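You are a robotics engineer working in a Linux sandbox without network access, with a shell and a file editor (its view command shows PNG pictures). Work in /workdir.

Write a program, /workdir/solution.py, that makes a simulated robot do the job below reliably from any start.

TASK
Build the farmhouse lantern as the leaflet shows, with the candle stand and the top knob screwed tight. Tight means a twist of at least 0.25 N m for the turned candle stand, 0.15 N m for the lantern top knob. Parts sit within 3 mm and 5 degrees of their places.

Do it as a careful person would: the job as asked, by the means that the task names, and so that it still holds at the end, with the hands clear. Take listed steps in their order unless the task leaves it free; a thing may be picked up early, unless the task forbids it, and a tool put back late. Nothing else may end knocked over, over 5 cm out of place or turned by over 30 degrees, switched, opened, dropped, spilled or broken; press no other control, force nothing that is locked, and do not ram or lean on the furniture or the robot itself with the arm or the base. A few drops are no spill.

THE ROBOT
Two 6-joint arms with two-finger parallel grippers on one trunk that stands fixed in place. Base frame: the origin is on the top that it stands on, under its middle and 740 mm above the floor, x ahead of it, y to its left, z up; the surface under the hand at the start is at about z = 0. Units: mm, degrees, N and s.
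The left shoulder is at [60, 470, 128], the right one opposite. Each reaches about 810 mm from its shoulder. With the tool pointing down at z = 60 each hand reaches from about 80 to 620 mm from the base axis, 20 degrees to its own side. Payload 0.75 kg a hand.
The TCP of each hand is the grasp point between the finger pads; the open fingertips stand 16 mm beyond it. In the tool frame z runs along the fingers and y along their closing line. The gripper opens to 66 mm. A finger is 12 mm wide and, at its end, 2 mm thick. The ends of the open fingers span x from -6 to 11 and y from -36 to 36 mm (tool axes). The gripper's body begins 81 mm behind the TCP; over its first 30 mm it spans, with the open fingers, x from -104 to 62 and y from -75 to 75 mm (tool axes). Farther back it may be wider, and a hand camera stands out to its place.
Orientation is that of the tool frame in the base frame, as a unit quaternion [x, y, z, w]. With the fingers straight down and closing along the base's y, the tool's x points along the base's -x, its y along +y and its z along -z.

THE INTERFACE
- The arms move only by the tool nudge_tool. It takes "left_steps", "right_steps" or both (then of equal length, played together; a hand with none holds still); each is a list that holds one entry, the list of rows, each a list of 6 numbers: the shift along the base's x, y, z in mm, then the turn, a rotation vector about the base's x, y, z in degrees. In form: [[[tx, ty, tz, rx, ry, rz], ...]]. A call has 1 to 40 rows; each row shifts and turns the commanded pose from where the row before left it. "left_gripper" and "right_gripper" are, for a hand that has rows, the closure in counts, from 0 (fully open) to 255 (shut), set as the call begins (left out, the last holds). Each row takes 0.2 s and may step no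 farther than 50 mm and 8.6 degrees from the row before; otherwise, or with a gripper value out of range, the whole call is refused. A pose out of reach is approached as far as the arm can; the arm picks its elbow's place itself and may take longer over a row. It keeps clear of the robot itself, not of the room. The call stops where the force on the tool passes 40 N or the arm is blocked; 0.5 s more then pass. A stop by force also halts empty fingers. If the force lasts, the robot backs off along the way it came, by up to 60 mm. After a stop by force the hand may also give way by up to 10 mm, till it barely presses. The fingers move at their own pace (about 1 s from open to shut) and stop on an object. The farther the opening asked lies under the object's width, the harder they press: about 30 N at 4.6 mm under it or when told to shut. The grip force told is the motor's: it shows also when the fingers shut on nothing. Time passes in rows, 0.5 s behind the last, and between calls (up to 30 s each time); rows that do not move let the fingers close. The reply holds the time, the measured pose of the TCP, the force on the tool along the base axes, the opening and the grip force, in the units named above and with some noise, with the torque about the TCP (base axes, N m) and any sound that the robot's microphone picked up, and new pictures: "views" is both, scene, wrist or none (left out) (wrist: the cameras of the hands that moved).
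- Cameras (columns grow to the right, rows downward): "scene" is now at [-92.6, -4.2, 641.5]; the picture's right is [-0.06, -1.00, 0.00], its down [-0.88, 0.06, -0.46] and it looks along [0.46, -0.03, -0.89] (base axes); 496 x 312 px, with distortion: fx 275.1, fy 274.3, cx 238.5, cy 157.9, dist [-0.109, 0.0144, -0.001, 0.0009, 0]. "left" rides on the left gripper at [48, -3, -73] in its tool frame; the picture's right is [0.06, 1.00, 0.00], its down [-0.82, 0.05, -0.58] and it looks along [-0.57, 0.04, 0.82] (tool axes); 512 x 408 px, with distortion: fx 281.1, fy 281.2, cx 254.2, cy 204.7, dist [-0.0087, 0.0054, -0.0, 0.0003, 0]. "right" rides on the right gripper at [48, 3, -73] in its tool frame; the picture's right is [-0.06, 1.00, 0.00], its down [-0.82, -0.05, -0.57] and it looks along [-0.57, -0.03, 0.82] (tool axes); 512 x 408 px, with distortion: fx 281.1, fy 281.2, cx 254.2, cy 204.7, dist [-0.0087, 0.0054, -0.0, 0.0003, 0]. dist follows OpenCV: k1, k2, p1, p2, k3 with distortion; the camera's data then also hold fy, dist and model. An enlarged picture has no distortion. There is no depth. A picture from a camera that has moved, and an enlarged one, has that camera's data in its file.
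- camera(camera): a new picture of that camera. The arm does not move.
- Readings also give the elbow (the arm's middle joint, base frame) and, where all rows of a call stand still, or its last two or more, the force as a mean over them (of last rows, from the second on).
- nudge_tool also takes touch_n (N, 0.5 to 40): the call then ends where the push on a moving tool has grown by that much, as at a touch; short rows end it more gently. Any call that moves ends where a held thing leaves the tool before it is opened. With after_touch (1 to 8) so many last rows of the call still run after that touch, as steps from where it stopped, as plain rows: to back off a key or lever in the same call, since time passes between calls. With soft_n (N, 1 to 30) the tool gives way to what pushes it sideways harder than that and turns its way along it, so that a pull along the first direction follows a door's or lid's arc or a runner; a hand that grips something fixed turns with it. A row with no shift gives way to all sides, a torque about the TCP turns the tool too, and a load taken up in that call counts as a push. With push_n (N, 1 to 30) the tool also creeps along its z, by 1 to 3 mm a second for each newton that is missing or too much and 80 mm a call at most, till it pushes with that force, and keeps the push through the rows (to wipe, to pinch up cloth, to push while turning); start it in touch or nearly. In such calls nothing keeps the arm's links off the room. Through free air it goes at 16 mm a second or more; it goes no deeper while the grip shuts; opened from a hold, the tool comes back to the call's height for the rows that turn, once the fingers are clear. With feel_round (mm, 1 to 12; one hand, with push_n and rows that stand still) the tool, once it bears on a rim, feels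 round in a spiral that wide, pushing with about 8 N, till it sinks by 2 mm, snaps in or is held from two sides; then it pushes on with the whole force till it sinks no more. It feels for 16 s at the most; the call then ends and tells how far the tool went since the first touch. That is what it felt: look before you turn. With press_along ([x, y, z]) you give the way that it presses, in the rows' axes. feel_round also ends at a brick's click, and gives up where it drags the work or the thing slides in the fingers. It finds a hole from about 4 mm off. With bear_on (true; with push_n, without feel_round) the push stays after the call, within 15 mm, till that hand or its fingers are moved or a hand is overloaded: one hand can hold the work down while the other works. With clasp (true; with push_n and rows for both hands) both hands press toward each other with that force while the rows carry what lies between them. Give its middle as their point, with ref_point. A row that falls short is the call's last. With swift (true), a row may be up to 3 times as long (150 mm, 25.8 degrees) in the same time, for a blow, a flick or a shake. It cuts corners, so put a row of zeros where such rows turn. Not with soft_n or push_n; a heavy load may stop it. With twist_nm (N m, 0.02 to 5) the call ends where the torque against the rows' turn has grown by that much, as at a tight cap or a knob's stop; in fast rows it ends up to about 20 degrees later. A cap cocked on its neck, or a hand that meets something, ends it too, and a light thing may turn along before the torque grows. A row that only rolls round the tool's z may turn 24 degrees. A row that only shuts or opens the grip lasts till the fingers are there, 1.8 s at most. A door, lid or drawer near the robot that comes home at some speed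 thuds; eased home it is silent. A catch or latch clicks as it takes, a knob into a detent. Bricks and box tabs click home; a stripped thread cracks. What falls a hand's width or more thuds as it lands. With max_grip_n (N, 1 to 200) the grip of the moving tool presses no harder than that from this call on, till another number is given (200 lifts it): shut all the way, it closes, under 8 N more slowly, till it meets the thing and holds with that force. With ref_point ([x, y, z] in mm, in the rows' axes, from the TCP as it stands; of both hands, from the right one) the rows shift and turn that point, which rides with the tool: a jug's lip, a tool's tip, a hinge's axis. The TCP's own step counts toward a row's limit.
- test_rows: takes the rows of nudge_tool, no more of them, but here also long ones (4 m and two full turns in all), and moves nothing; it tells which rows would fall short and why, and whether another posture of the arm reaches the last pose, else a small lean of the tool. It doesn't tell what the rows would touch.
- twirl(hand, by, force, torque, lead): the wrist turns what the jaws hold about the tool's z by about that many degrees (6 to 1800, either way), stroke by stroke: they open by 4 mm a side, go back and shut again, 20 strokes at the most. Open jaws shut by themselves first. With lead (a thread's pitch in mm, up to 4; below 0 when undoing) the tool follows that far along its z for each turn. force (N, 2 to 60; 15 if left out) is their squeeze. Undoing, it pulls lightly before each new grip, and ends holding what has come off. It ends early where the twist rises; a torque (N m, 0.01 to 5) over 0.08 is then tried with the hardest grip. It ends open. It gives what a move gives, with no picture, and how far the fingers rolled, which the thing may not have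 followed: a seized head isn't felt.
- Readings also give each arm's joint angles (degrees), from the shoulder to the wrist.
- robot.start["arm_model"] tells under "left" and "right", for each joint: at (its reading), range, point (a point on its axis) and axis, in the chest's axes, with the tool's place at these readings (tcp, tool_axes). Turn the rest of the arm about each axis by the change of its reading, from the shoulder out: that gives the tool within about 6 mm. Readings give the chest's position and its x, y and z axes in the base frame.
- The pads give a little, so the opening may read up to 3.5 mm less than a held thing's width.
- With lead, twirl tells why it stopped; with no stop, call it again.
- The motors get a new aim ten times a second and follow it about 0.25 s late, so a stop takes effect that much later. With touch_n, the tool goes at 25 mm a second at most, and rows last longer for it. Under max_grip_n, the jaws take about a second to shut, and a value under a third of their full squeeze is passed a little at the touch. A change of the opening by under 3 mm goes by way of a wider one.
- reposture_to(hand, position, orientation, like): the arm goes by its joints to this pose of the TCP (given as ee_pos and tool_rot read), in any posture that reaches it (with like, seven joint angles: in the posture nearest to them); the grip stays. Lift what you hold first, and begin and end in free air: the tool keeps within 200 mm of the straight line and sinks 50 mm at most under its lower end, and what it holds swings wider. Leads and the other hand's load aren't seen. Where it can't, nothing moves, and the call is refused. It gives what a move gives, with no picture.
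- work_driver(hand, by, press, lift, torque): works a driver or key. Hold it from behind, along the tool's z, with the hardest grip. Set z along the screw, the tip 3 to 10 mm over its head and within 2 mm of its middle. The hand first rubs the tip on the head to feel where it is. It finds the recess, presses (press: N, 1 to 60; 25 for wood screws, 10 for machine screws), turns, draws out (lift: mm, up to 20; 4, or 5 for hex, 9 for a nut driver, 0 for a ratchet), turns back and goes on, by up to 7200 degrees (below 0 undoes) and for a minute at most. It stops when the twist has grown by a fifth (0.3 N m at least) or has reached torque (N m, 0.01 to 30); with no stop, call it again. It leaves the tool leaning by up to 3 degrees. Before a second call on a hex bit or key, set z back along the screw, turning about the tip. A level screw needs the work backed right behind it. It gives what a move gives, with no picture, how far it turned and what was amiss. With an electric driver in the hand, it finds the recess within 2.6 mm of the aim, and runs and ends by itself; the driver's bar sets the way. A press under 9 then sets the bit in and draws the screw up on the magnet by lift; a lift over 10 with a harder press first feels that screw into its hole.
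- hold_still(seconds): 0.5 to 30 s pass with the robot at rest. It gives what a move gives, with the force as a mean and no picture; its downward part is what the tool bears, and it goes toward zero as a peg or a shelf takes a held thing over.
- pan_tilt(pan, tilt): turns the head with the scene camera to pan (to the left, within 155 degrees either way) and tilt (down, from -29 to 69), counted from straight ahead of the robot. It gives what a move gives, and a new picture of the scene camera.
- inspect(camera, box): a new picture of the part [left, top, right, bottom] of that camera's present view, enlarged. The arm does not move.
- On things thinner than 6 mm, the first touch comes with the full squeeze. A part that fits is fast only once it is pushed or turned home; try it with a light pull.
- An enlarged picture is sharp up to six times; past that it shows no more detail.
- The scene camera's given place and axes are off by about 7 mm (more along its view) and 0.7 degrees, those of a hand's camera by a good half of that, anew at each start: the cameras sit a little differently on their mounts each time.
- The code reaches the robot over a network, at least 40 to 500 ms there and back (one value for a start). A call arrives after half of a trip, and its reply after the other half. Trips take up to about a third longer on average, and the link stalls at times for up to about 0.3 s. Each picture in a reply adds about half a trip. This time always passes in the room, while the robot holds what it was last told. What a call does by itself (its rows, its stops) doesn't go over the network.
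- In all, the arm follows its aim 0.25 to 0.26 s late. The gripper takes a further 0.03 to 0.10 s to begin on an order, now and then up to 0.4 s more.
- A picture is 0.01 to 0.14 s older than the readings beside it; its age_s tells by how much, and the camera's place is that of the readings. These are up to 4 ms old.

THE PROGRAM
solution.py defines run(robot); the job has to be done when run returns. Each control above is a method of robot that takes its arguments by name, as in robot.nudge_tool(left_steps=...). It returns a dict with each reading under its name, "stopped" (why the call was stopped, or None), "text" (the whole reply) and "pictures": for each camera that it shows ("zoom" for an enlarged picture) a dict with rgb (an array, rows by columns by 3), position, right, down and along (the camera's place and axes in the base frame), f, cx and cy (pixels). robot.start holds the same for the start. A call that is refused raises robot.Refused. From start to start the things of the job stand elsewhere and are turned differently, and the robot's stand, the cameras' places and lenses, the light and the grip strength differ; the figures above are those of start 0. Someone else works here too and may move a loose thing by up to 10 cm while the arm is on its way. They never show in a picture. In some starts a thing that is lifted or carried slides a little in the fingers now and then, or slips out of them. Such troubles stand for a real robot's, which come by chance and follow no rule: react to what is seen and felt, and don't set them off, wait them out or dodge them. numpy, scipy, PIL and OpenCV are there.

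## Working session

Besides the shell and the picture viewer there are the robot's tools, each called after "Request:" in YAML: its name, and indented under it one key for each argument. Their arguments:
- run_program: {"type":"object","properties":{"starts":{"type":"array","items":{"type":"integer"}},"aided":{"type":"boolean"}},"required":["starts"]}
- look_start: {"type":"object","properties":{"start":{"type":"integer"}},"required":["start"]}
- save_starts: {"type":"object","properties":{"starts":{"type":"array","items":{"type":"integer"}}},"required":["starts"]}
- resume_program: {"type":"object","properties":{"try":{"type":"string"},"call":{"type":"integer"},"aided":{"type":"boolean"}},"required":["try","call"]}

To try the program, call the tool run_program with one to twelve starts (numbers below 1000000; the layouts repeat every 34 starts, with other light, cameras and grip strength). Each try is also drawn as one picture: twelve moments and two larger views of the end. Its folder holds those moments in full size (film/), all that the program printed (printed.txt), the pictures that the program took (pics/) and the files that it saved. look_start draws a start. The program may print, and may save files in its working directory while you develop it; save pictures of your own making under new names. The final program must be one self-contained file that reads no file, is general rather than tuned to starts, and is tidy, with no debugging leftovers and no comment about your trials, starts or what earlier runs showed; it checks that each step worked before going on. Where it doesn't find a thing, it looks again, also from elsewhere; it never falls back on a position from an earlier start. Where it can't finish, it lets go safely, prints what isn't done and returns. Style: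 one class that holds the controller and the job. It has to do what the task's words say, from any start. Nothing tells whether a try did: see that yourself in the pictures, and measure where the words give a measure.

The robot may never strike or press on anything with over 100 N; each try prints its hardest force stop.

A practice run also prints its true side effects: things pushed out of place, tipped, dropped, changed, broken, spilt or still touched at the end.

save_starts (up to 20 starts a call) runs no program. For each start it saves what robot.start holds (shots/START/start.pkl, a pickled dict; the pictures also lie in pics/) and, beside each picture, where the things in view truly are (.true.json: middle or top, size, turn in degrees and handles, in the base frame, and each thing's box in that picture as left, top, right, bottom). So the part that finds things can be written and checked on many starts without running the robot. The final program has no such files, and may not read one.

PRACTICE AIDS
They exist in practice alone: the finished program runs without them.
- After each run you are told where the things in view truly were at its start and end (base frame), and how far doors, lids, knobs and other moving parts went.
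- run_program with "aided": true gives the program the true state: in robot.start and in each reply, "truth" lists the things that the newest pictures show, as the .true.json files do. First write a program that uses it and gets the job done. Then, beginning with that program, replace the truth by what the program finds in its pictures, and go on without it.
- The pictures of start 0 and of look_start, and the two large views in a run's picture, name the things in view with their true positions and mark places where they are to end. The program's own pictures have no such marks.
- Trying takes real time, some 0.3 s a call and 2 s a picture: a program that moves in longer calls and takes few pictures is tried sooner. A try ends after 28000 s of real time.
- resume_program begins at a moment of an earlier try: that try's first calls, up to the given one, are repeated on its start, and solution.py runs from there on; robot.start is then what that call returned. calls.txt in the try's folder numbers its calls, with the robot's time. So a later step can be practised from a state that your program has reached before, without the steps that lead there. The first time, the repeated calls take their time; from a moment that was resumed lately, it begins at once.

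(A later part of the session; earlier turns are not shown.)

```bash
cd /workdir; cat src/d_arm.py src/e_job.py
```

```text
# ---------------------------------------------------------------- the arms

def camera_pose(picture):
    left, _, right = np.linalg.svd(np.c_[picture["right"], picture["down"], picture["along"]])
    return frame(picture["position"], left @ right)


def tool(heading, tilt, roll=0.0):
    """The tool's axes when its fingers lean from straight down toward the heading."""
    return rot_z(heading) @ rot_y(180 - np.asarray(tilt)) @ rot_z(roll)


def backed(pose, distance):
    return pose @ frame([0, 0, -distance])


def varied(postures, count):
    """Some of the postures, as unlike each other as may be, in an order with short ways between them."""
    chosen = list(postures[:1])
    while len(chosen) < min(count, len(postures)):
        unlike = np.linalg.norm((postures[:, None] - chosen) * [2, 2, 2, 1, 1, 0.4], axis=2).min(axis=1)
        chosen.append(postures[unlike.argmax()])
    for index in range(1, len(chosen)):
        chosen[index:] = sorted(chosen[index:], key=lambda posture: np.abs(posture - chosen[index - 1]).max())
    return chosen


class Arm:
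    """The kinematics of one arm, with what has been learnt of its errors, and its latest readings."""

    UPPER, FOREARM, WRIST = np.array([60.0, 0, 300]), 300.0, 199.7
    LOW, HIGH = np.array([-168, -95, 28, -165, 12, -168]), np.array([168, 62, 168, 165, 121, 168])
    PLAY = np.array([0.1, 0.65, 0.36, 0.1, 0.12, 0.05])  # how far a joint's aim has to lead it against friction
    STIFFNESS = np.array([43, 265, 227, 10.4, 37, 10.4])  # of the joints, in N m per radian
    # the errors: six of the joints, then the hand's on the wrist, then the arm's place in the scene camera's world
    ERRORS = np.r_[np.zeros(8), 2.0, np.zeros(6)]
    ERROR_SPREAD = np.array([1, 1, 1.2, 2.5, 2, 2.5, 1, 1, 1, 0.3, 0.3, 0.01, 8, 8, 1])

    def __init__(self, name, start):
        side = 1 if name == "left" else -1
        self.name, self.side, self.shoulder = name, side, np.array([60.0, 470 * side, 128])
        self.errors, self.bias = self.ERRORS.copy(), np.zeros(6)
        self.hand, self.forearm = Node(name, np.eye(4)), Node("forearm", np.eye(4), SHAPES["forearm"])
        self.zone = Node("zone", frame(self.shoulder * [1, 1, 0]), SHAPES["zone"])
        self.load = self.source = None  # what the hand holds, and the pose from which it took that up
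        self.read(start)
        self.aim = self.joints
        self.lens = start["pictures"][name]
        self.camera = Node(name, inverse(self.links(self.joints)[2]) @ camera_pose(self.lens), parent=self.hand)
        self.home = self.reading_for(frame([230, 520 * side, 330], tool(0, 10)))

    @property
    def away(self):
        return np.abs(self.joints - self.home).max() > 10

    def read(self, reply):
        joints = np.delete(reply[f"{self.name}_joint angles"], 2) * [-self.side, 1, 1, -self.side, 1, -self.side]
        places = self.links(joints + np.vstack([np.zeros(6), np.eye(6) * 0.01]))[2][:, :3, 3]
        slopes = (places[1:] - places[0]) / 0.01
        self.joints = joints + slopes @ np.linalg.solve(slopes.T @ slopes + np.eye(3) * 2,
                                                        reply[f"{self.name}_ee_pos"] - places[0])
        self.opening, self.squeeze = reply[f"{self.name}_grip_width"], reply[f"{self.name}_gripper_force"]
        self.force, self.torque = (np.array(reply[f"{self.name}_{key}"]) for key in ("contact_force", "torque"))
        self.hand.pose, self.hand.shape = self.pose_at(self.joints), hand_shape(round(self.opening))
        waist, shoulder, elbow = (self.joints + self.errors[:6])[:3]
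        self.forearm.pose = frame(self.links(self.joints + self.errors[:6])[0] + self.errors[12:],
                                  rot_z(waist) @ rot_y(shoulder + elbow - 90))

    def links(self, joints):
        """The elbow, the wrist and the tool's pose as the robot reckons them."""
        waist, shoulder, elbow, twist, bend, roll = np.moveaxis(joints, -1, 0)
        upper = rot_z(waist) @ rot_y(shoulder)
        fore = upper @ rot_y(elbow - 90)
        axes = fore @ rot_x(twist) @ rot_y(bend) @ rot_x(roll) @ rot_y(90)
        middle = self.shoulder + upper @ self.UPPER
        wrist = middle + self.FOREARM * fore[..., 0]
        return middle, wrist, frame(wrist + self.WRIST * axes[..., 2], axes)

    def reading_for(self, pose):
        """The joint angles for a pose as the robot reckons it; beyond their range where it is out of reach."""
        x, y, z = np.moveaxis(pose[..., :3, 3] - self.WRIST * pose[..., :3, 2] - self.shoulder, -1, 0)
        upper, radial = np.linalg.norm(self.UPPER), np.hypot(x, y)
        span = np.where(radial > 100, np.minimum(np.hypot(radial, z), upper + self.FOREARM - 1), np.nan)
        crook = np.arctan2(self.UPPER[0], self.UPPER[2])
        shoulder = np.arctan2(radial, z) - crook - np.arccos((upper ** 2 + span ** 2 - self.FOREARM ** 2) / (2 * upper * span))
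        elbow = np.pi + crook - np.arccos((upper ** 2 + self.FOREARM ** 2 - span ** 2) / (2 * upper * self.FOREARM))
        waist, shoulder, elbow = np.degrees([np.arctan2(y, x), shoulder, elbow])
        rest = rot_y(90 - shoulder - elbow) @ rot_z(-waist) @ pose[..., :3, :3] @ rot_y(-90)
        twist, bend, roll = np.degrees([np.arctan2(rest[..., 1, 0], -rest[..., 2, 0]),
                                        np.arccos(np.clip(rest[..., 0, 0], -1, 1)),
                                        np.arctan2(rest[..., 0, 1], rest[..., 0, 2])])
        return np.stack([waist, shoulder, elbow, twist, bend, roll], axis=-1)

    def pose_at(self, joints):
        """Where the hand truly is at these readings."""
        pose = self.links(joints + self.errors[:6])[2] @ stepped(np.eye(4), self.errors[6:12])
        return stepped(shifted(pose, self.errors[12:]), self.bias)

    def joints_for(self, pose):
        """The readings at which the hand truly has the pose."""
        pose = shifted(stepped(pose, -self.bias), -self.errors[12:]) @ inverse(stepped(np.eye(4), self.errors[6:12]))
        return self.reading_for(pose) - self.errors[:6]

    def strain(self, joints):
        """How awkward postures are: 0 at ease, infinite where the arm cannot take them."""
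        _, _, elbow, twist, bend, roll = np.moveaxis(joints, -1, 0)
        excess = np.maximum([(70 - elbow) / 17, (35 - bend) / 12, (bend - 100) / 12, (np.abs(twist) - 45) / 60,
                             (np.abs(roll) - 90) / 50], 0)
        within = ((joints > self.LOW) & (joints < self.HIGH)).all(axis=-1)
        return np.where(within, (excess ** 2).sum(axis=0), np.inf)

    def bearing(self, path, weight):
        """The aims at which the hand presses down with that force at each posture of a path."""
        heights = self.links(path[:, None] + np.vstack([np.zeros(6), np.eye(6) * 0.01]))[2][..., 2, 3]
        levers = np.degrees((heights[:, 1:] - heights[:, :1]) / 0.01) / 1000
        return path - np.degrees(weight * levers / self.STIFFNESS)

    def rows(self, path):
        """The rows that lead the joints along a path, ahead of their friction, and then leave them at rest."""
        lead, last, aims = np.zeros(6), self.aim, [self.aim]
        for joints in path:
            lead = np.clip(lead + 4 * (joints - last), -self.PLAY, self.PLAY)
            aims.append(joints + lead * (len(aims) > 1))
            last = joints
        poses = self.links(np.array(aims + [aims[-1], aims[-1], last]))[2]
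        return np.array([step_between(start, end) for start, end in zip(poses, poses[1:])])

    def paced(self, corners, speed):
        """Postures, one for each row, along straight lines between corners; the arm starts and stops softly."""
        fine = np.vstack([np.linspace(a, b, 12, endpoint=False) for a, b in zip(corners, corners[1:])] + [corners[-1]])
        poses = self.links(fine)[2]
        steps = np.array([step_between(a, b) for a, b in zip(poses, poses[1:])])
        lengths = np.max([np.linalg.norm(steps[:, :3], axis=1) / 32, np.linalg.norm(steps[:, 3:], axis=1) / 5.8,
                          np.abs(np.diff(fine, axis=0)).max(axis=1) / 8], axis=0)
        along = np.r_[0, np.cumsum(lengths + 1e-9)] / speed
        count = int(along[-1] + 2.5)
        pace = np.minimum(np.minimum(np.arange(count) + 0.5, np.arange(count)[::-1] + 0.3) / 2, 1)
        marks = np.cumsum(pace) / pace.sum() * along[-1]
        return np.stack([np.interp(marks, along, column) for column in fine.T], axis=1)

    def line(self, start, end):
        """Postures on the straight way between two poses of the hand."""
        step = step_between(start, end)
        count = int(max(np.linalg.norm(step[:3]) / 15, np.linalg.norm(step[3:]) / 5)) + 2
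        return self.joints_for(np.array([stepped(start, step * share) for share in np.linspace(0, 1, count)]))

    def body_points(self, joints, opening, carrying):
        """Points all over the hand, its load and the links at each posture, and the room that each needs."""
        hand = hand_shape(round(opening)).cloud
        spare = [np.clip((8 - hand[:, 2]) * 0.06, 0, 5)]
        if carrying and self.load:
            hand = np.vstack([hand, apply(self.load.local, self.load.shape.cloud)])
            spare.append(np.zeros(len(self.load.shape.cloud)))
        elbow, wrist, _ = self.links(joints)
        shares = np.linspace(0, 1, 11)[:, None]
        links = [elbow[:, None] + shares * (end - elbow)[:, None] for end in (wrist, (elbow + self.shoulder) / 2)]
        return np.hstack([apply(self.pose_at(joints), hand)] + links), np.concatenate(spare + [np.full(22, 30.0)])

# ---------------------------------------------------------------- the job

PAD = np.array([3.5, 0, 10.0])  # the place between the fingertips at which parts are held
LYING = np.array([[0.0, 0, 1], [-1, 0, 0], [0, -1, 0]])
TABLE = (0, 700, -660, 700)
LOOKOUTS = [(470, 60), (400, 400), (170, 180)]  # where a hand's camera searches, with y toward its own side
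FIXED = 0.01
ON_TABLE = [30, 30, FIXED, FIXED, FIXED, 10]
SCENE_SPREAD = [7, 7, 15, 0.7, 0.7, 0.7]
HAND_SPREAD = [2, 2, 2, 0.3, 0.3, 0.3]
LOCAL_SPREAD = [1, 1, 1, 0.1, 0.1, 0.1]  # of the scene camera, once it is measured, for a small part of its view
# log red / green, log green / blue and log brightness, less those of the lantern's floor; then how far they may be off
TINTS = {"votive": (-0.19, -0.12, 0.59, 0.09), "block": (-0.04, -0.03, -0.13, 0.12), "roof": (-0.28, -0.29, 0.49, 0.12),
         "ring": (-0.3, 0.08, 0.0, 0.22), "bead": (-0.1, 0.03, 0.38, 0.09), "stand": (-0.24, -0.24, 0.63, 0.1),
         "knob": (-0.24, -0.23, 0.6, 0.09), "rib": (-0.24, -0.24, 0.8, 0.15)}


# For each part: what its place is reckoned from and how high over that it sits; the height and the width at which it is
# held; how high over its seat it enters its guide and passes over everything; how deep it is aimed to feel for its guide.
Part = collections.namedtuple("Part", "support seat grip width entry clear probe")
PARTS = {"dish": Part("floor", FLOOR_TOP, 11, 3, 14, 14, 12), "stand": Part("floor", FLOOR_TOP + 3.5, 47, 58, 10.5, 13, 8),
         "votive": Part("stand", 40, 31, 34, 14, 14, 12), "chimney": Part("stand", 47.3, 46, 49, 7, 50, 10),
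         "rib": Part("floor", FLOOR_TOP - 23, None, 12.4, 23, 23, 12), "block": Part("floor", 193.3, 11, 58, 13, 13, 12),
         "roof": Part("block", 19, 12.5, 24, 49, 49, 10), "ring": Part("block", 22, 10, 55, 15, 46, 10),
         "bead": Part("block", 37, 11, 25, 31, 31, 7), "knob": Part("block", 57, 24, 31, 10.7, 11, 6)}
STEPS = ["dish", "stand", "votive", "chimney", "rib", "rib", "rib", "rib", "block", "roof", "ring", "bead", "knob"]
SEARCH_ORDER = ["rib", "stand", "roof", "block", "votive", "dish", "chimney", "ring", "knob", "bead"]
# For the screwed parts: how high over its seat each rests at first, and the turn that takes it down; the twist that ends
# a stroke, and how hard to press down so that the lantern stays put.
Screw = collections.namedtuple("Screw", "height turn twist weight")
SCREWS = {"stand": Screw(5.5, 1500, 0.3, 11.0), "knob": Screw(7.5, 2150, 0.18, 4.0)}
# The angles from upright at which a part may come to lie after a fall.
FALLS = {"stand": (86, 180), "votive": (90,), "chimney": (90,), "bead": (90,), "knob": (88,), "block": (90, 117),
         "roof": (180,), "dish": (180,), "ring": ()}
HANDY = np.array([280.0, 90, 0])  # where the arms reach the lantern best
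# How far a part may be off in the fingers: across its axis, along their closing line and along its axis.
IN_HAND = [3, 0.4, 3, 2, 5, FIXED]
ASKEW = [6, 6, 6, 8, 8, 12]
STEADY = [0.3, 0.3, 0.3, 2, 0.3, FIXED]
SLIPS = np.array([[0, 0, slide, 0, pivot, 0.0] for slide in range(-25, 26, 5) for pivot in range(-40, 41, 8)])
WOBBLE = {"floor": [1, 1, FIXED, FIXED, FIXED, 0.5], "votive": [0.6, 0.6, 0.5, 0.3, 0.3, FIXED],
          "rib": [0.2, 0.2, 0.3, 1, 1, 1], "block": [2, 2, 0.7, 0.7, 0.7, 1.5], "ring": [1.2, 1.2, 0.5, 0.5, 0.5, FIXED]}
AWKWARD = 7  # a carry that costs more than this is weighed against one by way of another place
LEEWAY = 4  # how far a part may be left to drop where the fingers would touch first
STANDOFF = 70  # how far back along its fingers a hand waits and looks


@functools.lru_cache(maxsize=None)
def grasps(name):
    """The hand's poses on a part, in its frame: [like grasps, kinds], and what speaks against each kind."""
    if name == "rib":
        heights, tilts, sides = np.array(list(itertools.product((42, 50, 60, 72, 90, 110), range(40, 131, 10), (0, 1)))).T
        slopes = np.degrees(np.arctan(np.interp(heights, np.convolve(RIB_HEIGHTS, [0.5, 0.5], "valid"),
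                                                np.diff(RIB_MIDDLES) / np.diff(RIB_HEIGHTS))))
        points = np.c_[np.interp(heights, RIB_HEIGHTS, RIB_MIDDLES), 0 * heights, heights]
        axes = rot_y(slopes) @ tool(90 + 180 * sides, tilts)
        axes = np.concatenate([axes, axes @ rot_z(180)])
        poses = frame(np.tile(points, (2, 1)), axes) @ frame(-PAD)
        return poses[None], np.tile(((heights - 42) / 25) ** 2, 2)
    tilts = np.arange(-30, 81, 10)
    poses = frame(PARTS[name].grip * UP, tool(0, tilts))
    drawbacks = ((tilts - 25) / 35) ** 2
    if name == "dish":
        poses = np.concatenate([frame([0, 44.5 * side, PARTS[name].grip], tool(0, tilts)) for side in (1, -1)])
        drawbacks = np.tile(drawbacks, 2)
    turns = turned(range(0, 360, 90 if name == "block" else 15))
    return turns[:, None] @ poses @ frame(-PAD), drawbacks


def turned(angles):
    return frame(rotation=rot_z(np.array(angles, float)))


def symmetries(name):
    return turned(range(0, 360, {"rib": 360, "block": 90}.get(name, 10)))


def rests(name, fallen=False):
    """Stacks of poses in which a part may lie at the origin: first as it is laid out, then as it may have fallen."""
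    if name == "rib":
        headings = np.arange(0, 360, 4.0) if fallen else np.arange(-12, 13, 2.0)
        stacks = [rot_z(headings) @ LYING @ rot_z(flank) for flank in (0, 180)[:1 + fallen]]
    else:
        stacks = [rot_z(np.arange(0, 90, 7.5) if name == "block" else [0.0])]
< truncated lines 244-481 >
...e["f"] / depth
        low, high = np.clip((pixels - spare).min(axis=0), 0, size), np.clip((pixels + spare).max(axis=0), 0, size)
        half = size / 2 * max(((high - low) / size).max(), 1 / 6)
        middle = np.clip((low + high) / 2, half, size - half)
        reply = self.call("inspect", camera=camera.name, box=np.r_[middle - half, middle + half].round(1).tolist())
        return View(reply["pictures"]["zoom"], camera)

    def picture_of(self, camera, bodies, margin=12.0):
        return self.picture(camera, np.vstack([apply(body.pose, body.shape.corners) for body in bodies]), margin)

    def fit(self, pairs, free, **options):
        return fit(pairs, free, self.screens, **options)

    def fit_anew(self, pairs, free, **options):
        return fit_anew(pairs, free, self.screens, **options)

    def tiles(self):
        boxes = [[left, top, left + 145, top + 91] for top in (30, 105, 180) for left in (0, 117, 234, 351)]
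        return [self.call("inspect", camera="scene", box=tile)["pictures"]["zoom"] for tile in boxes]

    def ground(self, place):
        """The height of what a thing at this place stands on."""
        if np.linalg.norm((place - self.floor.place)[:2]) < 95:
            return FLOOR_TOP
        inside = [(np.abs(apply(inverse(tray.pose), place)[:2]) < [150, 130]).all() for tray in self.trays]
        return TRAY_BED if any(inside) else 0.0

    def likeness(self, outline):
        """How well a fitted outline and the colour within it match the body, from 0 to about 0.4."""
        view, body = outline.view, outline.body
        score = outline.strength * min(1.0, len(outline.points) / 30)
        if body.name in TINTS and view.camera.name in self.casts:
            *tint, leeway = TINTS[body.name]
            off = np.linalg.norm((view.tint(body) - self.casts[view.camera.name] - tint) * [1, 1, 0.3])
            score *= 1.2 / (1 + (off / leeway / (1 if view.camera.name == "scene" else 2)) ** 4)
        return score

    def crowded(self, body):
        """Whether the body would stand where something else is."""
        points = apply(body.pose, body.shape.middle + (body.shape.cloud - body.shape.middle) * 0.5)
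        points = np.vstack([points, points * [1, 1, 0] + (self.ground(body.middle) + 7) * UP])
        return any(other.shape.distance(apply(inverse(other.pose), points)).min() < -1
                   for other in self.bodies if other.name != "tray" or body.name not in self.lost)

    def room_at(self, places, without):
        """How far each of the places on the table is from everything else."""
        points = np.vstack([apply(body.pose, body.shape.cloud) for body in self.bodies if body not in without])
        return KDTree(points[:, :2]).query(places[:, :2])[0]

    def find(self, name, view, poses, area, spacing, rough=None, widths=(2.5, 1.2, 0.6)):
        """The likeness and the likeliest place of a thing that lies in the area, in one of the poses."""
        best = (0.0, None)
        for pose in spot(rough or view, SHAPES[name], poses, area, spacing, 20 if name in ("knob", "bead") else 6):
            body = Node(name, pose, SHAPES[name])
            body.pivot, sight = body.shape.middle, view.camera.place - body.middle
            if not rough:
                body.pose = shifted(pose, sight * self.ground(body.middle) / sight[2])
            likeness = self.likeness(fit([(view, body)], {body: ON_TABLE}, widths=widths)[0])
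            likeness /= 1 + 2 * sum(ghost.name == name and np.linalg.norm(ghost.middle - body.middle) < 0.6 * body.size
                                    and ghost.pose[:3, 2] @ body.pose[:3, 2] > 0.8 for ghost in self.ghosts)
            if likeness > best[0] and (rough or not self.crowded(body)):
                best = (likeness, body)
        return best

    def overview(self):
        """A fine and a rough view of the whole table from above."""
        tiles = self.tiles()
        return overhead(tiles, self.scene), overhead(tiles, self.scene, 260.0)

    def survey(self, pan, tilt):
        """Finds everything on the table, and with it the true place of the scene camera."""
        self.drive({arm: arm.paced([arm.aim, arm.home], 1.0) for arm in self.arms}, 66)
        self.loose, self.fixtures = [], [Node("pole", frame(), SHAPES["pole"])]
        self.fixtures += [Node("plinth", arm.zone.pose, SHAPES["plinth"]) for arm in self.arms]
        self.scene_lens = self.call("pan_tilt", pan=pan, tilt=tilt)["pictures"]["scene"]
        self.scene = Node("scene", camera_pose(self.scene_lens))
        view, rough = self.overview()
        pose = spot(rough, SHAPES["floor"], turned(range(0, 90, 5)), (60, 540, -240, 300), 160, 1)[0]
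        self.floor = Node("floor", pose, SHAPES["floor"])
        free = {self.scene: SCENE_SPREAD, self.floor: ON_TABLE}
        if fit([(view, self.floor)], free, widths=(5, 2.5, 1.2, 0.6))[0].support < 0.6:
            raise Mishap("the lantern floor was not found")
        self.built, self.site = [self.floor], self.floor.place
        self.casts["scene"] = view.tint(self.floor)
        for body in self.fixtures[1:] + [self.floor]:
            rough.blank(body)
        for name, poses, area, spacing, least in (
                ("leaflet", turned(range(-12, 13, 4)), (460, 620, -200, 280), 80, 0.25),
                ("tray", turned(np.arange(-15, 16, 2.5)), (220, 460, 180, 500), 160, 0.2),
                ("tray", turned(np.arange(-15, 16, 2.5)), (220, 460, -480, -160), 160, 0.2)):
            likeness, body = self.find(name, view, poses, area, spacing, rough, (6, 3, 1.5))
            if likeness > least:
                self.fixtures.append(body)
        self.find_loose(view, ["rib"])
        known = [self.floor] + self.trays + self.loose
        free = {self.scene: SCENE_SPREAD, **{body: ON_TABLE for body in known}}
        fit([(view, body) for body in known], free, widths=(3, 2, 1.2, 0.6, 0.35))
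        self.find_loose(view, SEARCH_ORDER)

    def missing(self, name):
        """How many parts of that name have no known place."""
        return STEPS.count(name) - sum(body.name == name for body in self.bodies)

    def forget(self, body):
        for group in (self.loose, self.built):
            if body in group:
                group.remove(body)

    def lose(self, body):
        self.forget(body)
        self.lost[body.name] = body.middle

    def doubt(self, body):
        """Gives up a loose part's place, and will be slow to believe in it again."""
        self.lose(body)
        self.ghosts.append(body)

    def search(self, view, name):
        """The likeness and the likeliest place of a loose part. One that was lost may have fallen, most likely nearby."""
        areas = [(180, 460, 100, 580) if name == "rib" else TABLE]
        if name in self.lost:
            x, y, _ = self.lost[name]
            areas = [(x - 210, x + 210, y - 210, y + 210), TABLE]
        found = []
        for area in areas:
            for poses in rests(name, name in self.lost):
                found.append(self.find(name, view, poses, area, 70 if len(poses) == 1 else 140))
            if max(likeness for likeness, _ in found) > 0.3:
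                break
        return max(found, key=lambda item: item[0])

    def find_loose(self, view, names):
        """Searches a view for those of the named parts whose places are not known."""
        for body in self.bodies:
            if body.name not in ("tray", "pole") and not (body is self.floor and self.lost):
                view.blank(body)
        for name in names:
            for _ in range(self.missing(name)):
                likeness, body = self.search(view, name)
                if likeness > (0.25 if name in ("rib", "stand", "roof", "block") else 0.12):
                    self.loose.append(body)
                    view.blank(body)

    def resurvey(self):
        """Looks whether the loose parts still are where they were, and searches for those that are not."""
        view = self.overview()[0]
        for body in list(self.loose):
            known = body.pose
            if len(Outline(view, body, self.screens).points) > 0.7 * len(Outline(view, body).points):
                outline = fit([(view, body)], {body: ON_TABLE}, reach=10, widths=(1.2, 0.6))[0]
                if self.likeness(outline) < 0.15 or np.linalg.norm(body.place - known[:3, 3]) > 6:
                    self.lose(body)
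                body.pose = known
        self.find_loose(view, SEARCH_ORDER)

    def scout(self):
        """Searches with the hands' cameras for the parts that are still missing."""
        for arm, (x, y) in itertools.product(self.arms, LOOKOUTS):
            if not any(map(self.missing, PARTS)):
                return
            for joints in self.viewpoints(arm, np.array([x, y * arm.side, 0.0]), (45, 60, 75), (300, 360))[:1]:
                self.travel(arm, joints, 66)
                view = self.picture(arm.camera, apply(arm.camera.pose, box([-99, 99], [-99, 99], [50])))
                view.camera = Node(arm.name, arm.camera.pose)
                self.find_loose(view, SEARCH_ORDER)
        self.ghosts.clear()

    def measure_floor(self, view, reach):
        """Fits the floor, with all that stands on it, and tells how well that matches the view."""
        self.fit([(view, self.floor)], {self.floor: ON_TABLE}, reach=reach, widths=(2.5, 1.2))
        plain = [body for body in self.built if body.name in ("floor", "stand")]
        outlines = self.fit([(view, body) for body in plain], {self.floor: ON_TABLE}, widths=(1.2, 0.6, 0.35))
        return max(agreement(outlines), outlines[0].support * min(1.0, len(outlines[0].points) / 120))

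    def look_at_floor(self):
        """Measures the floor anew with the scene camera and tells how far it has moved.

        Where an arm hides it, it is taken to stand as it did."""
        before = self.floor.pose
        best = self.measure_floor(self.picture_of(self.scene, [self.floor]), 6), self.floor.pose
        if best[0] < 0.55:
            view, (x, y, _) = self.picture_of(self.scene, [self.floor], 110), before[:3, 3]
            poses = frame(rotation=rot_z(np.arange(-45, 45, 3.0)) @ before[:3, :3])
            self.floor.pose = spot(view, self.floor.shape, poses, (x - 120, x + 120, y - 120, y + 120), 60, 1)[0]
            self.fit([(view, self.floor)], {self.floor: ON_TABLE}, widths=(5, 2.5, 1.2))
            quality = self.measure_floor(self.picture_of(self.scene, [self.floor]), 6)
            if quality > max(best[0] + 0.1, 0.5):
                best = quality, self.floor.pose
        self.floor.pose = best[1] if best[0] > 0.42 else before
        if best[0] <= 0.42 and not any(arm.away for arm in self.arms):
            raise Mishap("the lantern floor is out of sight")
        return np.linalg.norm(self.floor.place - before[:3, 3])

    # ------------------------------------------------------------ calibrating

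    def calibrate_cameras(self):
        """Finds where each hand's camera sits from the edges of the fingers in its pictures."""
        pairs = {arm: [] for arm in self.arms}
        for opening in (66, 20):
            self.drive({arm: [arm.aim] * 4 for arm in self.arms}, opening)
            for arm in self.arms:
                fingers = Node("fingers", np.eye(4), finger_edges(arm.opening), arm.hand)
                pairs[arm].append((self.picture(arm.camera, apply(arm.hand.pose, fingers.shape.lines[:, 1]), 30), fingers))
        for arm in self.arms:
            fit(pairs[arm], {arm.camera: [3, 3, 3, 0.3, 0.3, 0.3]}, reach=9)

    def viewpoints(self, arm, target, elevations, distances):
        """Free and easy postures in which the hand's camera looks at a point, the most ordinary first."""
        heading, elevation, roll, distance = np.array(list(itertools.product(
            heading_of(target - arm.shoulder) + np.arange(-60, 61, 30), elevations, (-100, -50, 0, 50, 100), distances))).T
        axes = tool(heading, 90 - elevation, roll) @ rot_y(25)
        poses = frame(target - tool(heading, 90 - elevation)[..., 2] * distance[:, None] - axes @ arm.camera.local[:3, 3], axes)
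        joints = arm.joints_for(poses)
        joints = joints[arm.strain(joints) < 2]
        if len(joints):
            joints = joints[self.gaps(arm, joints, 66) >= SIGHT - 1]
        return joints[np.abs(joints - joints.sum(axis=0) / max(len(joints), 1)).sum(axis=1).argsort()]

    def sight_floor(self, arm):
        """The hand's true pose, from a picture of the floor; None where that does not show it well."""
        view, reckoned = self.picture_of(arm.camera, [self.floor], 45), arm.hand.pose
        best = (0.6, None)
        for angle in (0, 4, -4, 8, -8):
            arm.hand.pose = frame(self.floor.place, rot_z(angle)) @ shifted(reckoned, -self.floor.place)
            free = {arm.hand: [10, 10, 10, 3, 3, 3]}
            self.fit([(view, self.floor)], free, reach=45, widths=(8, 5, 3))
            support = self.fit([(view, self.floor)], free, reach=8)[0].support
            if support > best[0]:
                best = (support, arm.hand.pose)
                self.casts[arm.name] = view.tint(self.floor)
            if support > 0.72:
                break
        arm.hand.pose = reckoned
        return best[1]

    def solve_errors(self, sightings):
        """Fits the errors of both arms to pairs of readings and true poses."""
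        def misses(values):
            terms = [((values.reshape(2, -1) - Arm.ERRORS) / Arm.ERROR_SPREAD).ravel(), (values[12:14] - values[27:29]) * 2]
            for arm, errors in zip(self.arms, values.reshape(2, -1)):
                arm.errors = errors.copy()
                for joints, true in sightings[arm]:
                    floor = frame(apply(inverse(true), self.floor.place))
                    terms.append(step_between(true @ floor, arm.pose_at(joints) @ floor) / [0.7, 0.7, 0.7, 0.25, 0.25, 0.25])
            return np.concatenate(terms)

        result = least_squares(misses, np.r_[self.left.errors, self.right.errors], loss="soft_l1", f_scale=2, diff_step=None)
        return misses(result.x)

    def calibrate_arms(self):
        """Learns how the hands' true poses differ from the readings."""
        sightings = {arm: [] for arm in self.arms}
        for arm in self.arms:
            for _ in range(3):
                sightings[arm] = []
                for joints in varied(self.viewpoints(arm, self.floor.place, (35, 50, 65, 80), (240, 310)), 7):
                    self.travel(arm, joints, 66)
                    true = self.sight_floor(arm)
                    if true is not None:
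                        sightings[arm].append((arm.joints, true))
                        self.solve_errors(sightings)
                self.travel(arm, arm.home)
                if self.look_at_floor() < 1.5 and len(sightings[arm]) >= 5:
                    break
            else:
                raise Mishap(f"the {arm.name} arm could not be calibrated")
        return sightings
```

```bash
cd /workdir; sed -n 62,325p src/e_job.py
```

```text
    poses = frame(PARTS[name].grip * UP, tool(0, tilts))
    drawbacks = ((tilts - 25) / 35) ** 2
    if name == "dish":
        poses = np.concatenate([frame([0, 44.5 * side, PARTS[name].grip], tool(0, tilts)) for side in (1, -1)])
        drawbacks = np.tile(drawbacks, 2)
    turns = turned(range(0, 360, 90 if name == "block" else 15))
    return turns[:, None] @ poses @ frame(-PAD), drawbacks


def turned(angles):
    return frame(rotation=rot_z(np.array(angles, float)))


def symmetries(name):
    return turned(range(0, 360, {"rib": 360, "block": 90}.get(name, 10)))


def rests(name, fallen=False):
    """Stacks of poses in which a part may lie at the origin: first as it is laid out, then as it may have fallen."""
    if name == "rib":
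        headings = np.arange(0, 360, 4.0) if fallen else np.arange(-12, 13, 2.0)
        stacks = [rot_z(headings) @ LYING @ rot_z(flank) for flank in (0, 180)[:1 + fallen]]
    else:
        stacks = [rot_z(np.arange(0, 90, 7.5) if name == "block" else [0.0])]
        stacks += [rot_z(np.arange(0, 360, 360.0 if lean == 180 else 12.0)) @ rot_y(lean) for lean in FALLS[name] * fallen]
    shape = SHAPES[name]
    return [frame(np.c_[-axes[:, :2] @ shape.middle, -(axes[:, 2] @ shape.corners.T).min(axis=1)], axes) for axes in stacks]


def resting_height(name):
    return SCREWS[name].height if name in SCREWS else 0.0


def opening_for(name, spare):
    return min(PARTS[name].width + 2 * spare, 66)


def closure(opening):
    return int(np.clip(255 - opening * 255 / 66, 0, 255))


def swung(pose, axis, angles):
    """A pose, or a stack of them, turned by each of the angles about an upright axis through a point."""
    turns = frame(axis) @ turned(angles) @ frame(-axis)
    return turns.reshape((-1,) + (1,) * (pose.ndim - 2) + (4, 4)) @ pose


class Mishap(Exception):
    """A step did not go as planned."""


class LanternBuilder:
    """Holds the robot, all that is known of the things on the table, and the steps of the job."""

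    def __init__(self, robot):
        self.robot = robot
        self.left, self.right = self.arms = [Arm(name, robot.start) for name in ("left", "right")]
        self.scene = self.scene_lens = self.floor = self.site = None
        self.fixtures, self.loose, self.built, self.tight = [], [], [], []
        self.casts = {}  # for each camera, the tint that the lantern's floor has in its pictures
        self.wound = collections.Counter()  # how far each screwed part has been turned
        self.setbacks = []  # poses of a hand at which the present step went wrong
        self.ghosts = []  # parts that were not there when a hand came for them
        self.lost = {}  # where the parts that have gone missing last were
        self.random = np.random.default_rng(0)

    @property
    def bodies(self):
        return self.fixtures + self.loose + self.built

    @property
    def screens(self):
        """All that may stand in the way of a camera."""
        return self.bodies + [link for arm in self.arms for link in (arm.hand, arm.forearm)]

    @property
    def trays(self):
        return [body for body in self.fixtures if body.name == "tray"]

    @property
    def ribs(self):
        return [body for body in self.built if body.name == "rib"]

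    def part(self, name):
        """The part of that name in the lantern, if it is there."""
        return next((body for body in self.built if body.name == name), None)

    # ------------------------------------------------------------ moving

    def call(self, control, **arguments):
        try:
            reply = getattr(self.robot, control)(**arguments)
        except self.robot.Refused as refusal:
            raise Mishap(f"{control} was refused: {refusal}") from refusal
        if "left_ee_pos" in reply:
            for arm in self.arms:
                arm.read(reply)
                if arm.load and (arm.opening < PARTS[arm.load.name].width / 2 or "left the tool" in (reply["stopped"] or "")):
                    body, arm.load, arm.aim = arm.load, None, arm.joints
                    self.lose(body)
                    raise Mishap(f"the {body.name} slipped out of the fingers")
        return reply

    def drive(self, paths, opening=None, pressing=False, **options):
        """Plays a path of postures for each arm, and learns from where it ends, unless it is pressing on something."""
        rows = {arm: arm.rows(path) for arm, path in paths.items()}
        count = max(map(len, rows.values()))
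        rows = np.array([np.vstack([own, np.zeros((count - len(own), 6))]) for own in rows.values()])
        shares = np.maximum(np.linalg.norm(rows[..., :3], axis=2) / 49, np.linalg.norm(rows[..., 3:], axis=2) / 8.5)
        shares = shares.max(axis=0).astype(int) + 1
        rows = np.repeat(rows / shares[:, None], shares, axis=1)
        if opening is not None:
            options.update({f"{arm.name}_gripper": closure(opening) for arm in paths})
        for first in range(0, rows.shape[1], 40):
            steps = {f"{arm.name}_steps": [own[first:first + 40].tolist()] for arm, own in zip(paths, rows)}
            stopped = self.call("nudge_tool", **steps, **options)["stopped"]
            if stopped:
                break
        for arm, path in paths.items():
            trust = 1 if stopped else 0 if pressing else 1 if np.abs(path[-1] - arm.aim).max() > 4 else 0.55
            arm.aim = path[-1] + trust * (arm.joints - path[-1])
        return stopped

    def glide(self, arm, pose, speed=0.6, **options):
        """Moves the hand straight to a pose."""
        corners = arm.line(arm.pose_at(arm.aim), pose)
        if not np.isfinite(corners).all() or np.abs(np.diff(corners, axis=0)).max() > 45:
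            raise Mishap(f"the {arm.name} hand cannot go straight there")
        return self.drive({arm: arm.paced(corners, speed)}, **options)

    def retreat(self, arm, shift):
        """Shifts the hand that far, or as much of the way as the arm can follow."""
        for share in (1, 0.7, 0.4, 0.2):
            goal = shifted(arm.hand.pose, share * shift)
            if arm.strain(arm.line(arm.hand.pose, goal)).max() < arm.strain(arm.joints) + 8:
                break
        self.glide(arm, goal)

    def settle(self, arm, pose, within, point=PAD):
        """Brings the hand to a pose in free air, and corrects till a point that rides on it is within (mm)."""
        for _ in range(4):
            if self.glide(arm, pose):
                raise Mishap(f"the {arm.name} hand met something")
            miss = np.linalg.norm((apply(arm.hand.pose, point) - apply(pose, point)) * [1, 1, 0.5])
            if miss < within:
                return
        if miss > within + 4:
            raise Mishap(f"the {arm.name} hand does not get there")

    def grip(self, arm, opening):
        """Sets the fingers and waits till they are there. As they open, the arm ceases to press."""
        rows = np.zeros((int(abs(arm.opening - opening) / 14) + 3, 6))
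        if opening:
            rows[:2] = step_between(*arm.links(np.array([arm.aim, arm.joints]))[2]) / 2
            arm.aim = arm.joints
        self.call("nudge_tool", **{f"{arm.name}_steps": [rows.tolist()], f"{arm.name}_gripper": closure(opening)})

    def all_gaps(self, arm, joints, opening, carrying=False, close=(), without=(), ground=TRAY_BED):
        """For each posture, the gaps between the arm and each body, and last that to the ground.

        Gaps to the close bodies, whose places are known well, count sixfold, and so does then that to the ground."""
        points, spare = arm.body_points(joints, opening, carrying)
        bodies = [body for body in self.bodies + [arm.zone] if body is not arm.load and body not in without]
        gaps = np.full((len(joints), len(bodies) + 1), float(SIGHT))
        gaps[:, -1] = np.minimum((points[..., 2] - ground - spare).min(axis=1) * (6 if close else 1), SIGHT)
        low, high = points.min(axis=1), points.max(axis=1)
        for body, column in zip(bodies, gaps.T):
            corners = apply(body.pose, body.shape.corners)
            start, end = corners.min(axis=0) - 2 * SIGHT, corners.max(axis=0) + 2 * SIGHT
            near = np.flatnonzero(((high > start) & (low < end)).all(axis=1) & (gaps[:, -1] > -SIGHT))
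            posture, point = np.nonzero(((points[near] > start) & (points[near] < end)).all(axis=2))
            if len(point):
                distances = body.shape.distance(apply(inverse(body.pose), points[near[posture], point]))
                np.minimum.at(column, near[posture], (distances - spare[point]) * (6 if body in close else 1))
        return gaps

    def gaps(self, arm, joints, opening, carrying=False, **room):
        """The narrowest gap between the arm and anything else at each posture."""
        return self.all_gaps(arm, joints, opening, carrying, **room).min(axis=1)

    def costs(self, arm, stages, opening, **room):
        """How good each of a stack of manoeuvres is; stages holds a stack of poses for each of their stages."""
        joints = arm.joints_for(np.array(stages))
        costs = arm.strain(joints).max(axis=0)
        costs[np.abs(np.diff(joints, axis=0)).max(axis=(0, -1), initial=0) > 70] = np.inf
        for pose in self.setbacks:
            near = np.linalg.norm(stages[0][..., :3, 3] - pose[:3, 3], axis=-1) < 120
            costs += 3 * near * np.exp(5 * ((stages[0][..., :3, :3] * pose[:3, :3]).sum(axis=(-2, -1)) - 3))
        gaps = np.full(costs.shape, float(SIGHT))
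        for stage in joints:
            left = np.flatnonzero(np.isfinite(costs) & (gaps > 1))
            for part in np.array_split(left, len(left) // 200 + 1):
                if len(part):
                    gaps.flat[part] = np.minimum(gaps.flat[part], self.gaps(arm, stage.reshape(-1, 6)[part], opening, **room))
        return np.where(gaps > 1, costs + (np.maximum(12 - gaps, 0) / 5) ** 2, np.inf)

    def route(self, arm, goal, opening):
        """Corners of a free way from the present posture to the goal, by way of other postures where needed."""
        ends = np.array([arm.aim, goal])
        end_gaps, end_places = self.all_gaps(arm, ends, opening, True), arm.pose_at(ends)[:, :3, 3]

        def free(start, end, caution):
            joints = np.linspace(start, end, int(np.abs(end - start).max() / 2) + 2)
            away = np.linalg.norm(arm.pose_at(joints)[:, None, :3, 3] - end_places, axis=2)
            needed = (np.minimum(end_gaps, 15 * caution) - 2 + 0.2 * caution * away[..., None]).min(axis=1)
            needed = np.minimum(needed, 15 + 10 * caution)
            return all((self.all_gaps(arm, joints[part], opening, True) >= needed[part]).all()
                       for part in (slice(first, None, 4) for first in (1, 3, 0, 2) if first < len(joints)))

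        if end_gaps[1].min() < -4:
            raise Mishap(f"something is in the way of the {arm.name} arm")
        if free(*ends, 1.0):
            return ends
        exits = arm.joints_for(np.concatenate([shifted(backed(arm.pose_at(ends), back), rise * UP)
                                               for back in (0, 30, 70, 130) for rise in (0, 40, 100, 200) if back + rise]))
        exits = np.vstack([exits[arm.strain(exits) < 12], arm.home])
        exits = exits[self.gaps(arm, exits, opening, True) > end_gaps.min()]
        for spread, caution in ((0.5, 1.0), (1.0, 0.6), (1.5, 0.3)):
            between = ends[0] + self.random.random((120, 1)) * (ends[1] - ends[0]) - [0, 15 * spread, 0, 0, 0, 0]
            between += self.random.normal(size=(120, 6)) * [20, 20, 20, 20, 20, 15] * spread
            between = between[arm.strain(between) < 6]
            nodes = np.vstack([ends, exits, between[self.gaps(arm, between, opening, True) > 17 + 10 * caution]])
            lengths = np.linalg.norm((nodes[:, None] - nodes) * [1.5, 1.5, 1.2, 0.6, 0.6, 0.4], axis=2) + 10
            tested = np.zeros(lengths.shape, bool)
            for _ in range(250):
                previous, way = dijkstra(lengths, indices=1, return_predecessors=True)[1], [0]
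                while way[-1] != 1 and previous[way[-1]] >= 0:
                    way.append(previous[way[-1]])
                for a, b in zip(way, way[1:]):
                    if not tested[a, b] and not free(nodes[a], nodes[b], caution):
                        lengths[a, b] = lengths[b, a] = 0
                        break
                    tested[a, b] = tested[b, a] = True
                else:
                    if way[-1] == 1:
                        return nodes[way]
                    break
        raise Mishap(f"no free way for the {arm.name} arm")

    def travel(self, arm, goal, opening=None):
        """Takes an arm to a posture, clear of everything. First the other arm makes room, and the fingers are set."""
        other = self.arms[arm is self.left]
        if goal is not arm.home and other.away:
            self.travel(other, other.home)
        if opening and abs(opening - arm.opening) > 1.5:
            if min(self.gaps(arm, arm.joints[None], width)[0] for width in np.linspace(arm.opening, opening, 4)) < 6:
                self.travel(arm, arm.home)
            self.drive({arm: [arm.aim] * int(abs(opening - arm.opening) / 14 + 1)}, opening)
        if self.drive({arm: arm.paced(self.route(arm, goal, opening or arm.opening), 0.8 if arm.load else 1.0)}):
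            raise Mishap(f"the {arm.name} arm met something on its way")

    # ------------------------------------------------------------ looking

    def picture(self, camera, points, margin=12.0):
        """An enlarged view of those of the points that the camera can see."""
        wide = {arm.camera: arm.lens for arm in self.arms}.get(camera, self.scene_lens)
        size, local = np.array(wide["rgb"].shape[1::-1]), apply(inverse(camera.pose), points)
        depth = np.maximum(local[:, 2:], 20)
        slopes = np.clip(local[:, :2] / depth, -1.1, 1.1)
        squared = (slopes ** 2).sum(axis=1, keepdims=True)
        pixels = slopes * (1 + wide["dist"][0] * squared + wide["dist"][1] * squared ** 2) * wide["f"] + [wide["cx"], wide["cy"]]
        spare = margin * wide["f"] / depth
        low, high = np.clip((pixels - spare).min(axis=0), 0, size), np.clip((pixels + spare).max(axis=0), 0, size)
        half = size / 2 * max(((high - low) / size).max(), 1 / 6)
```

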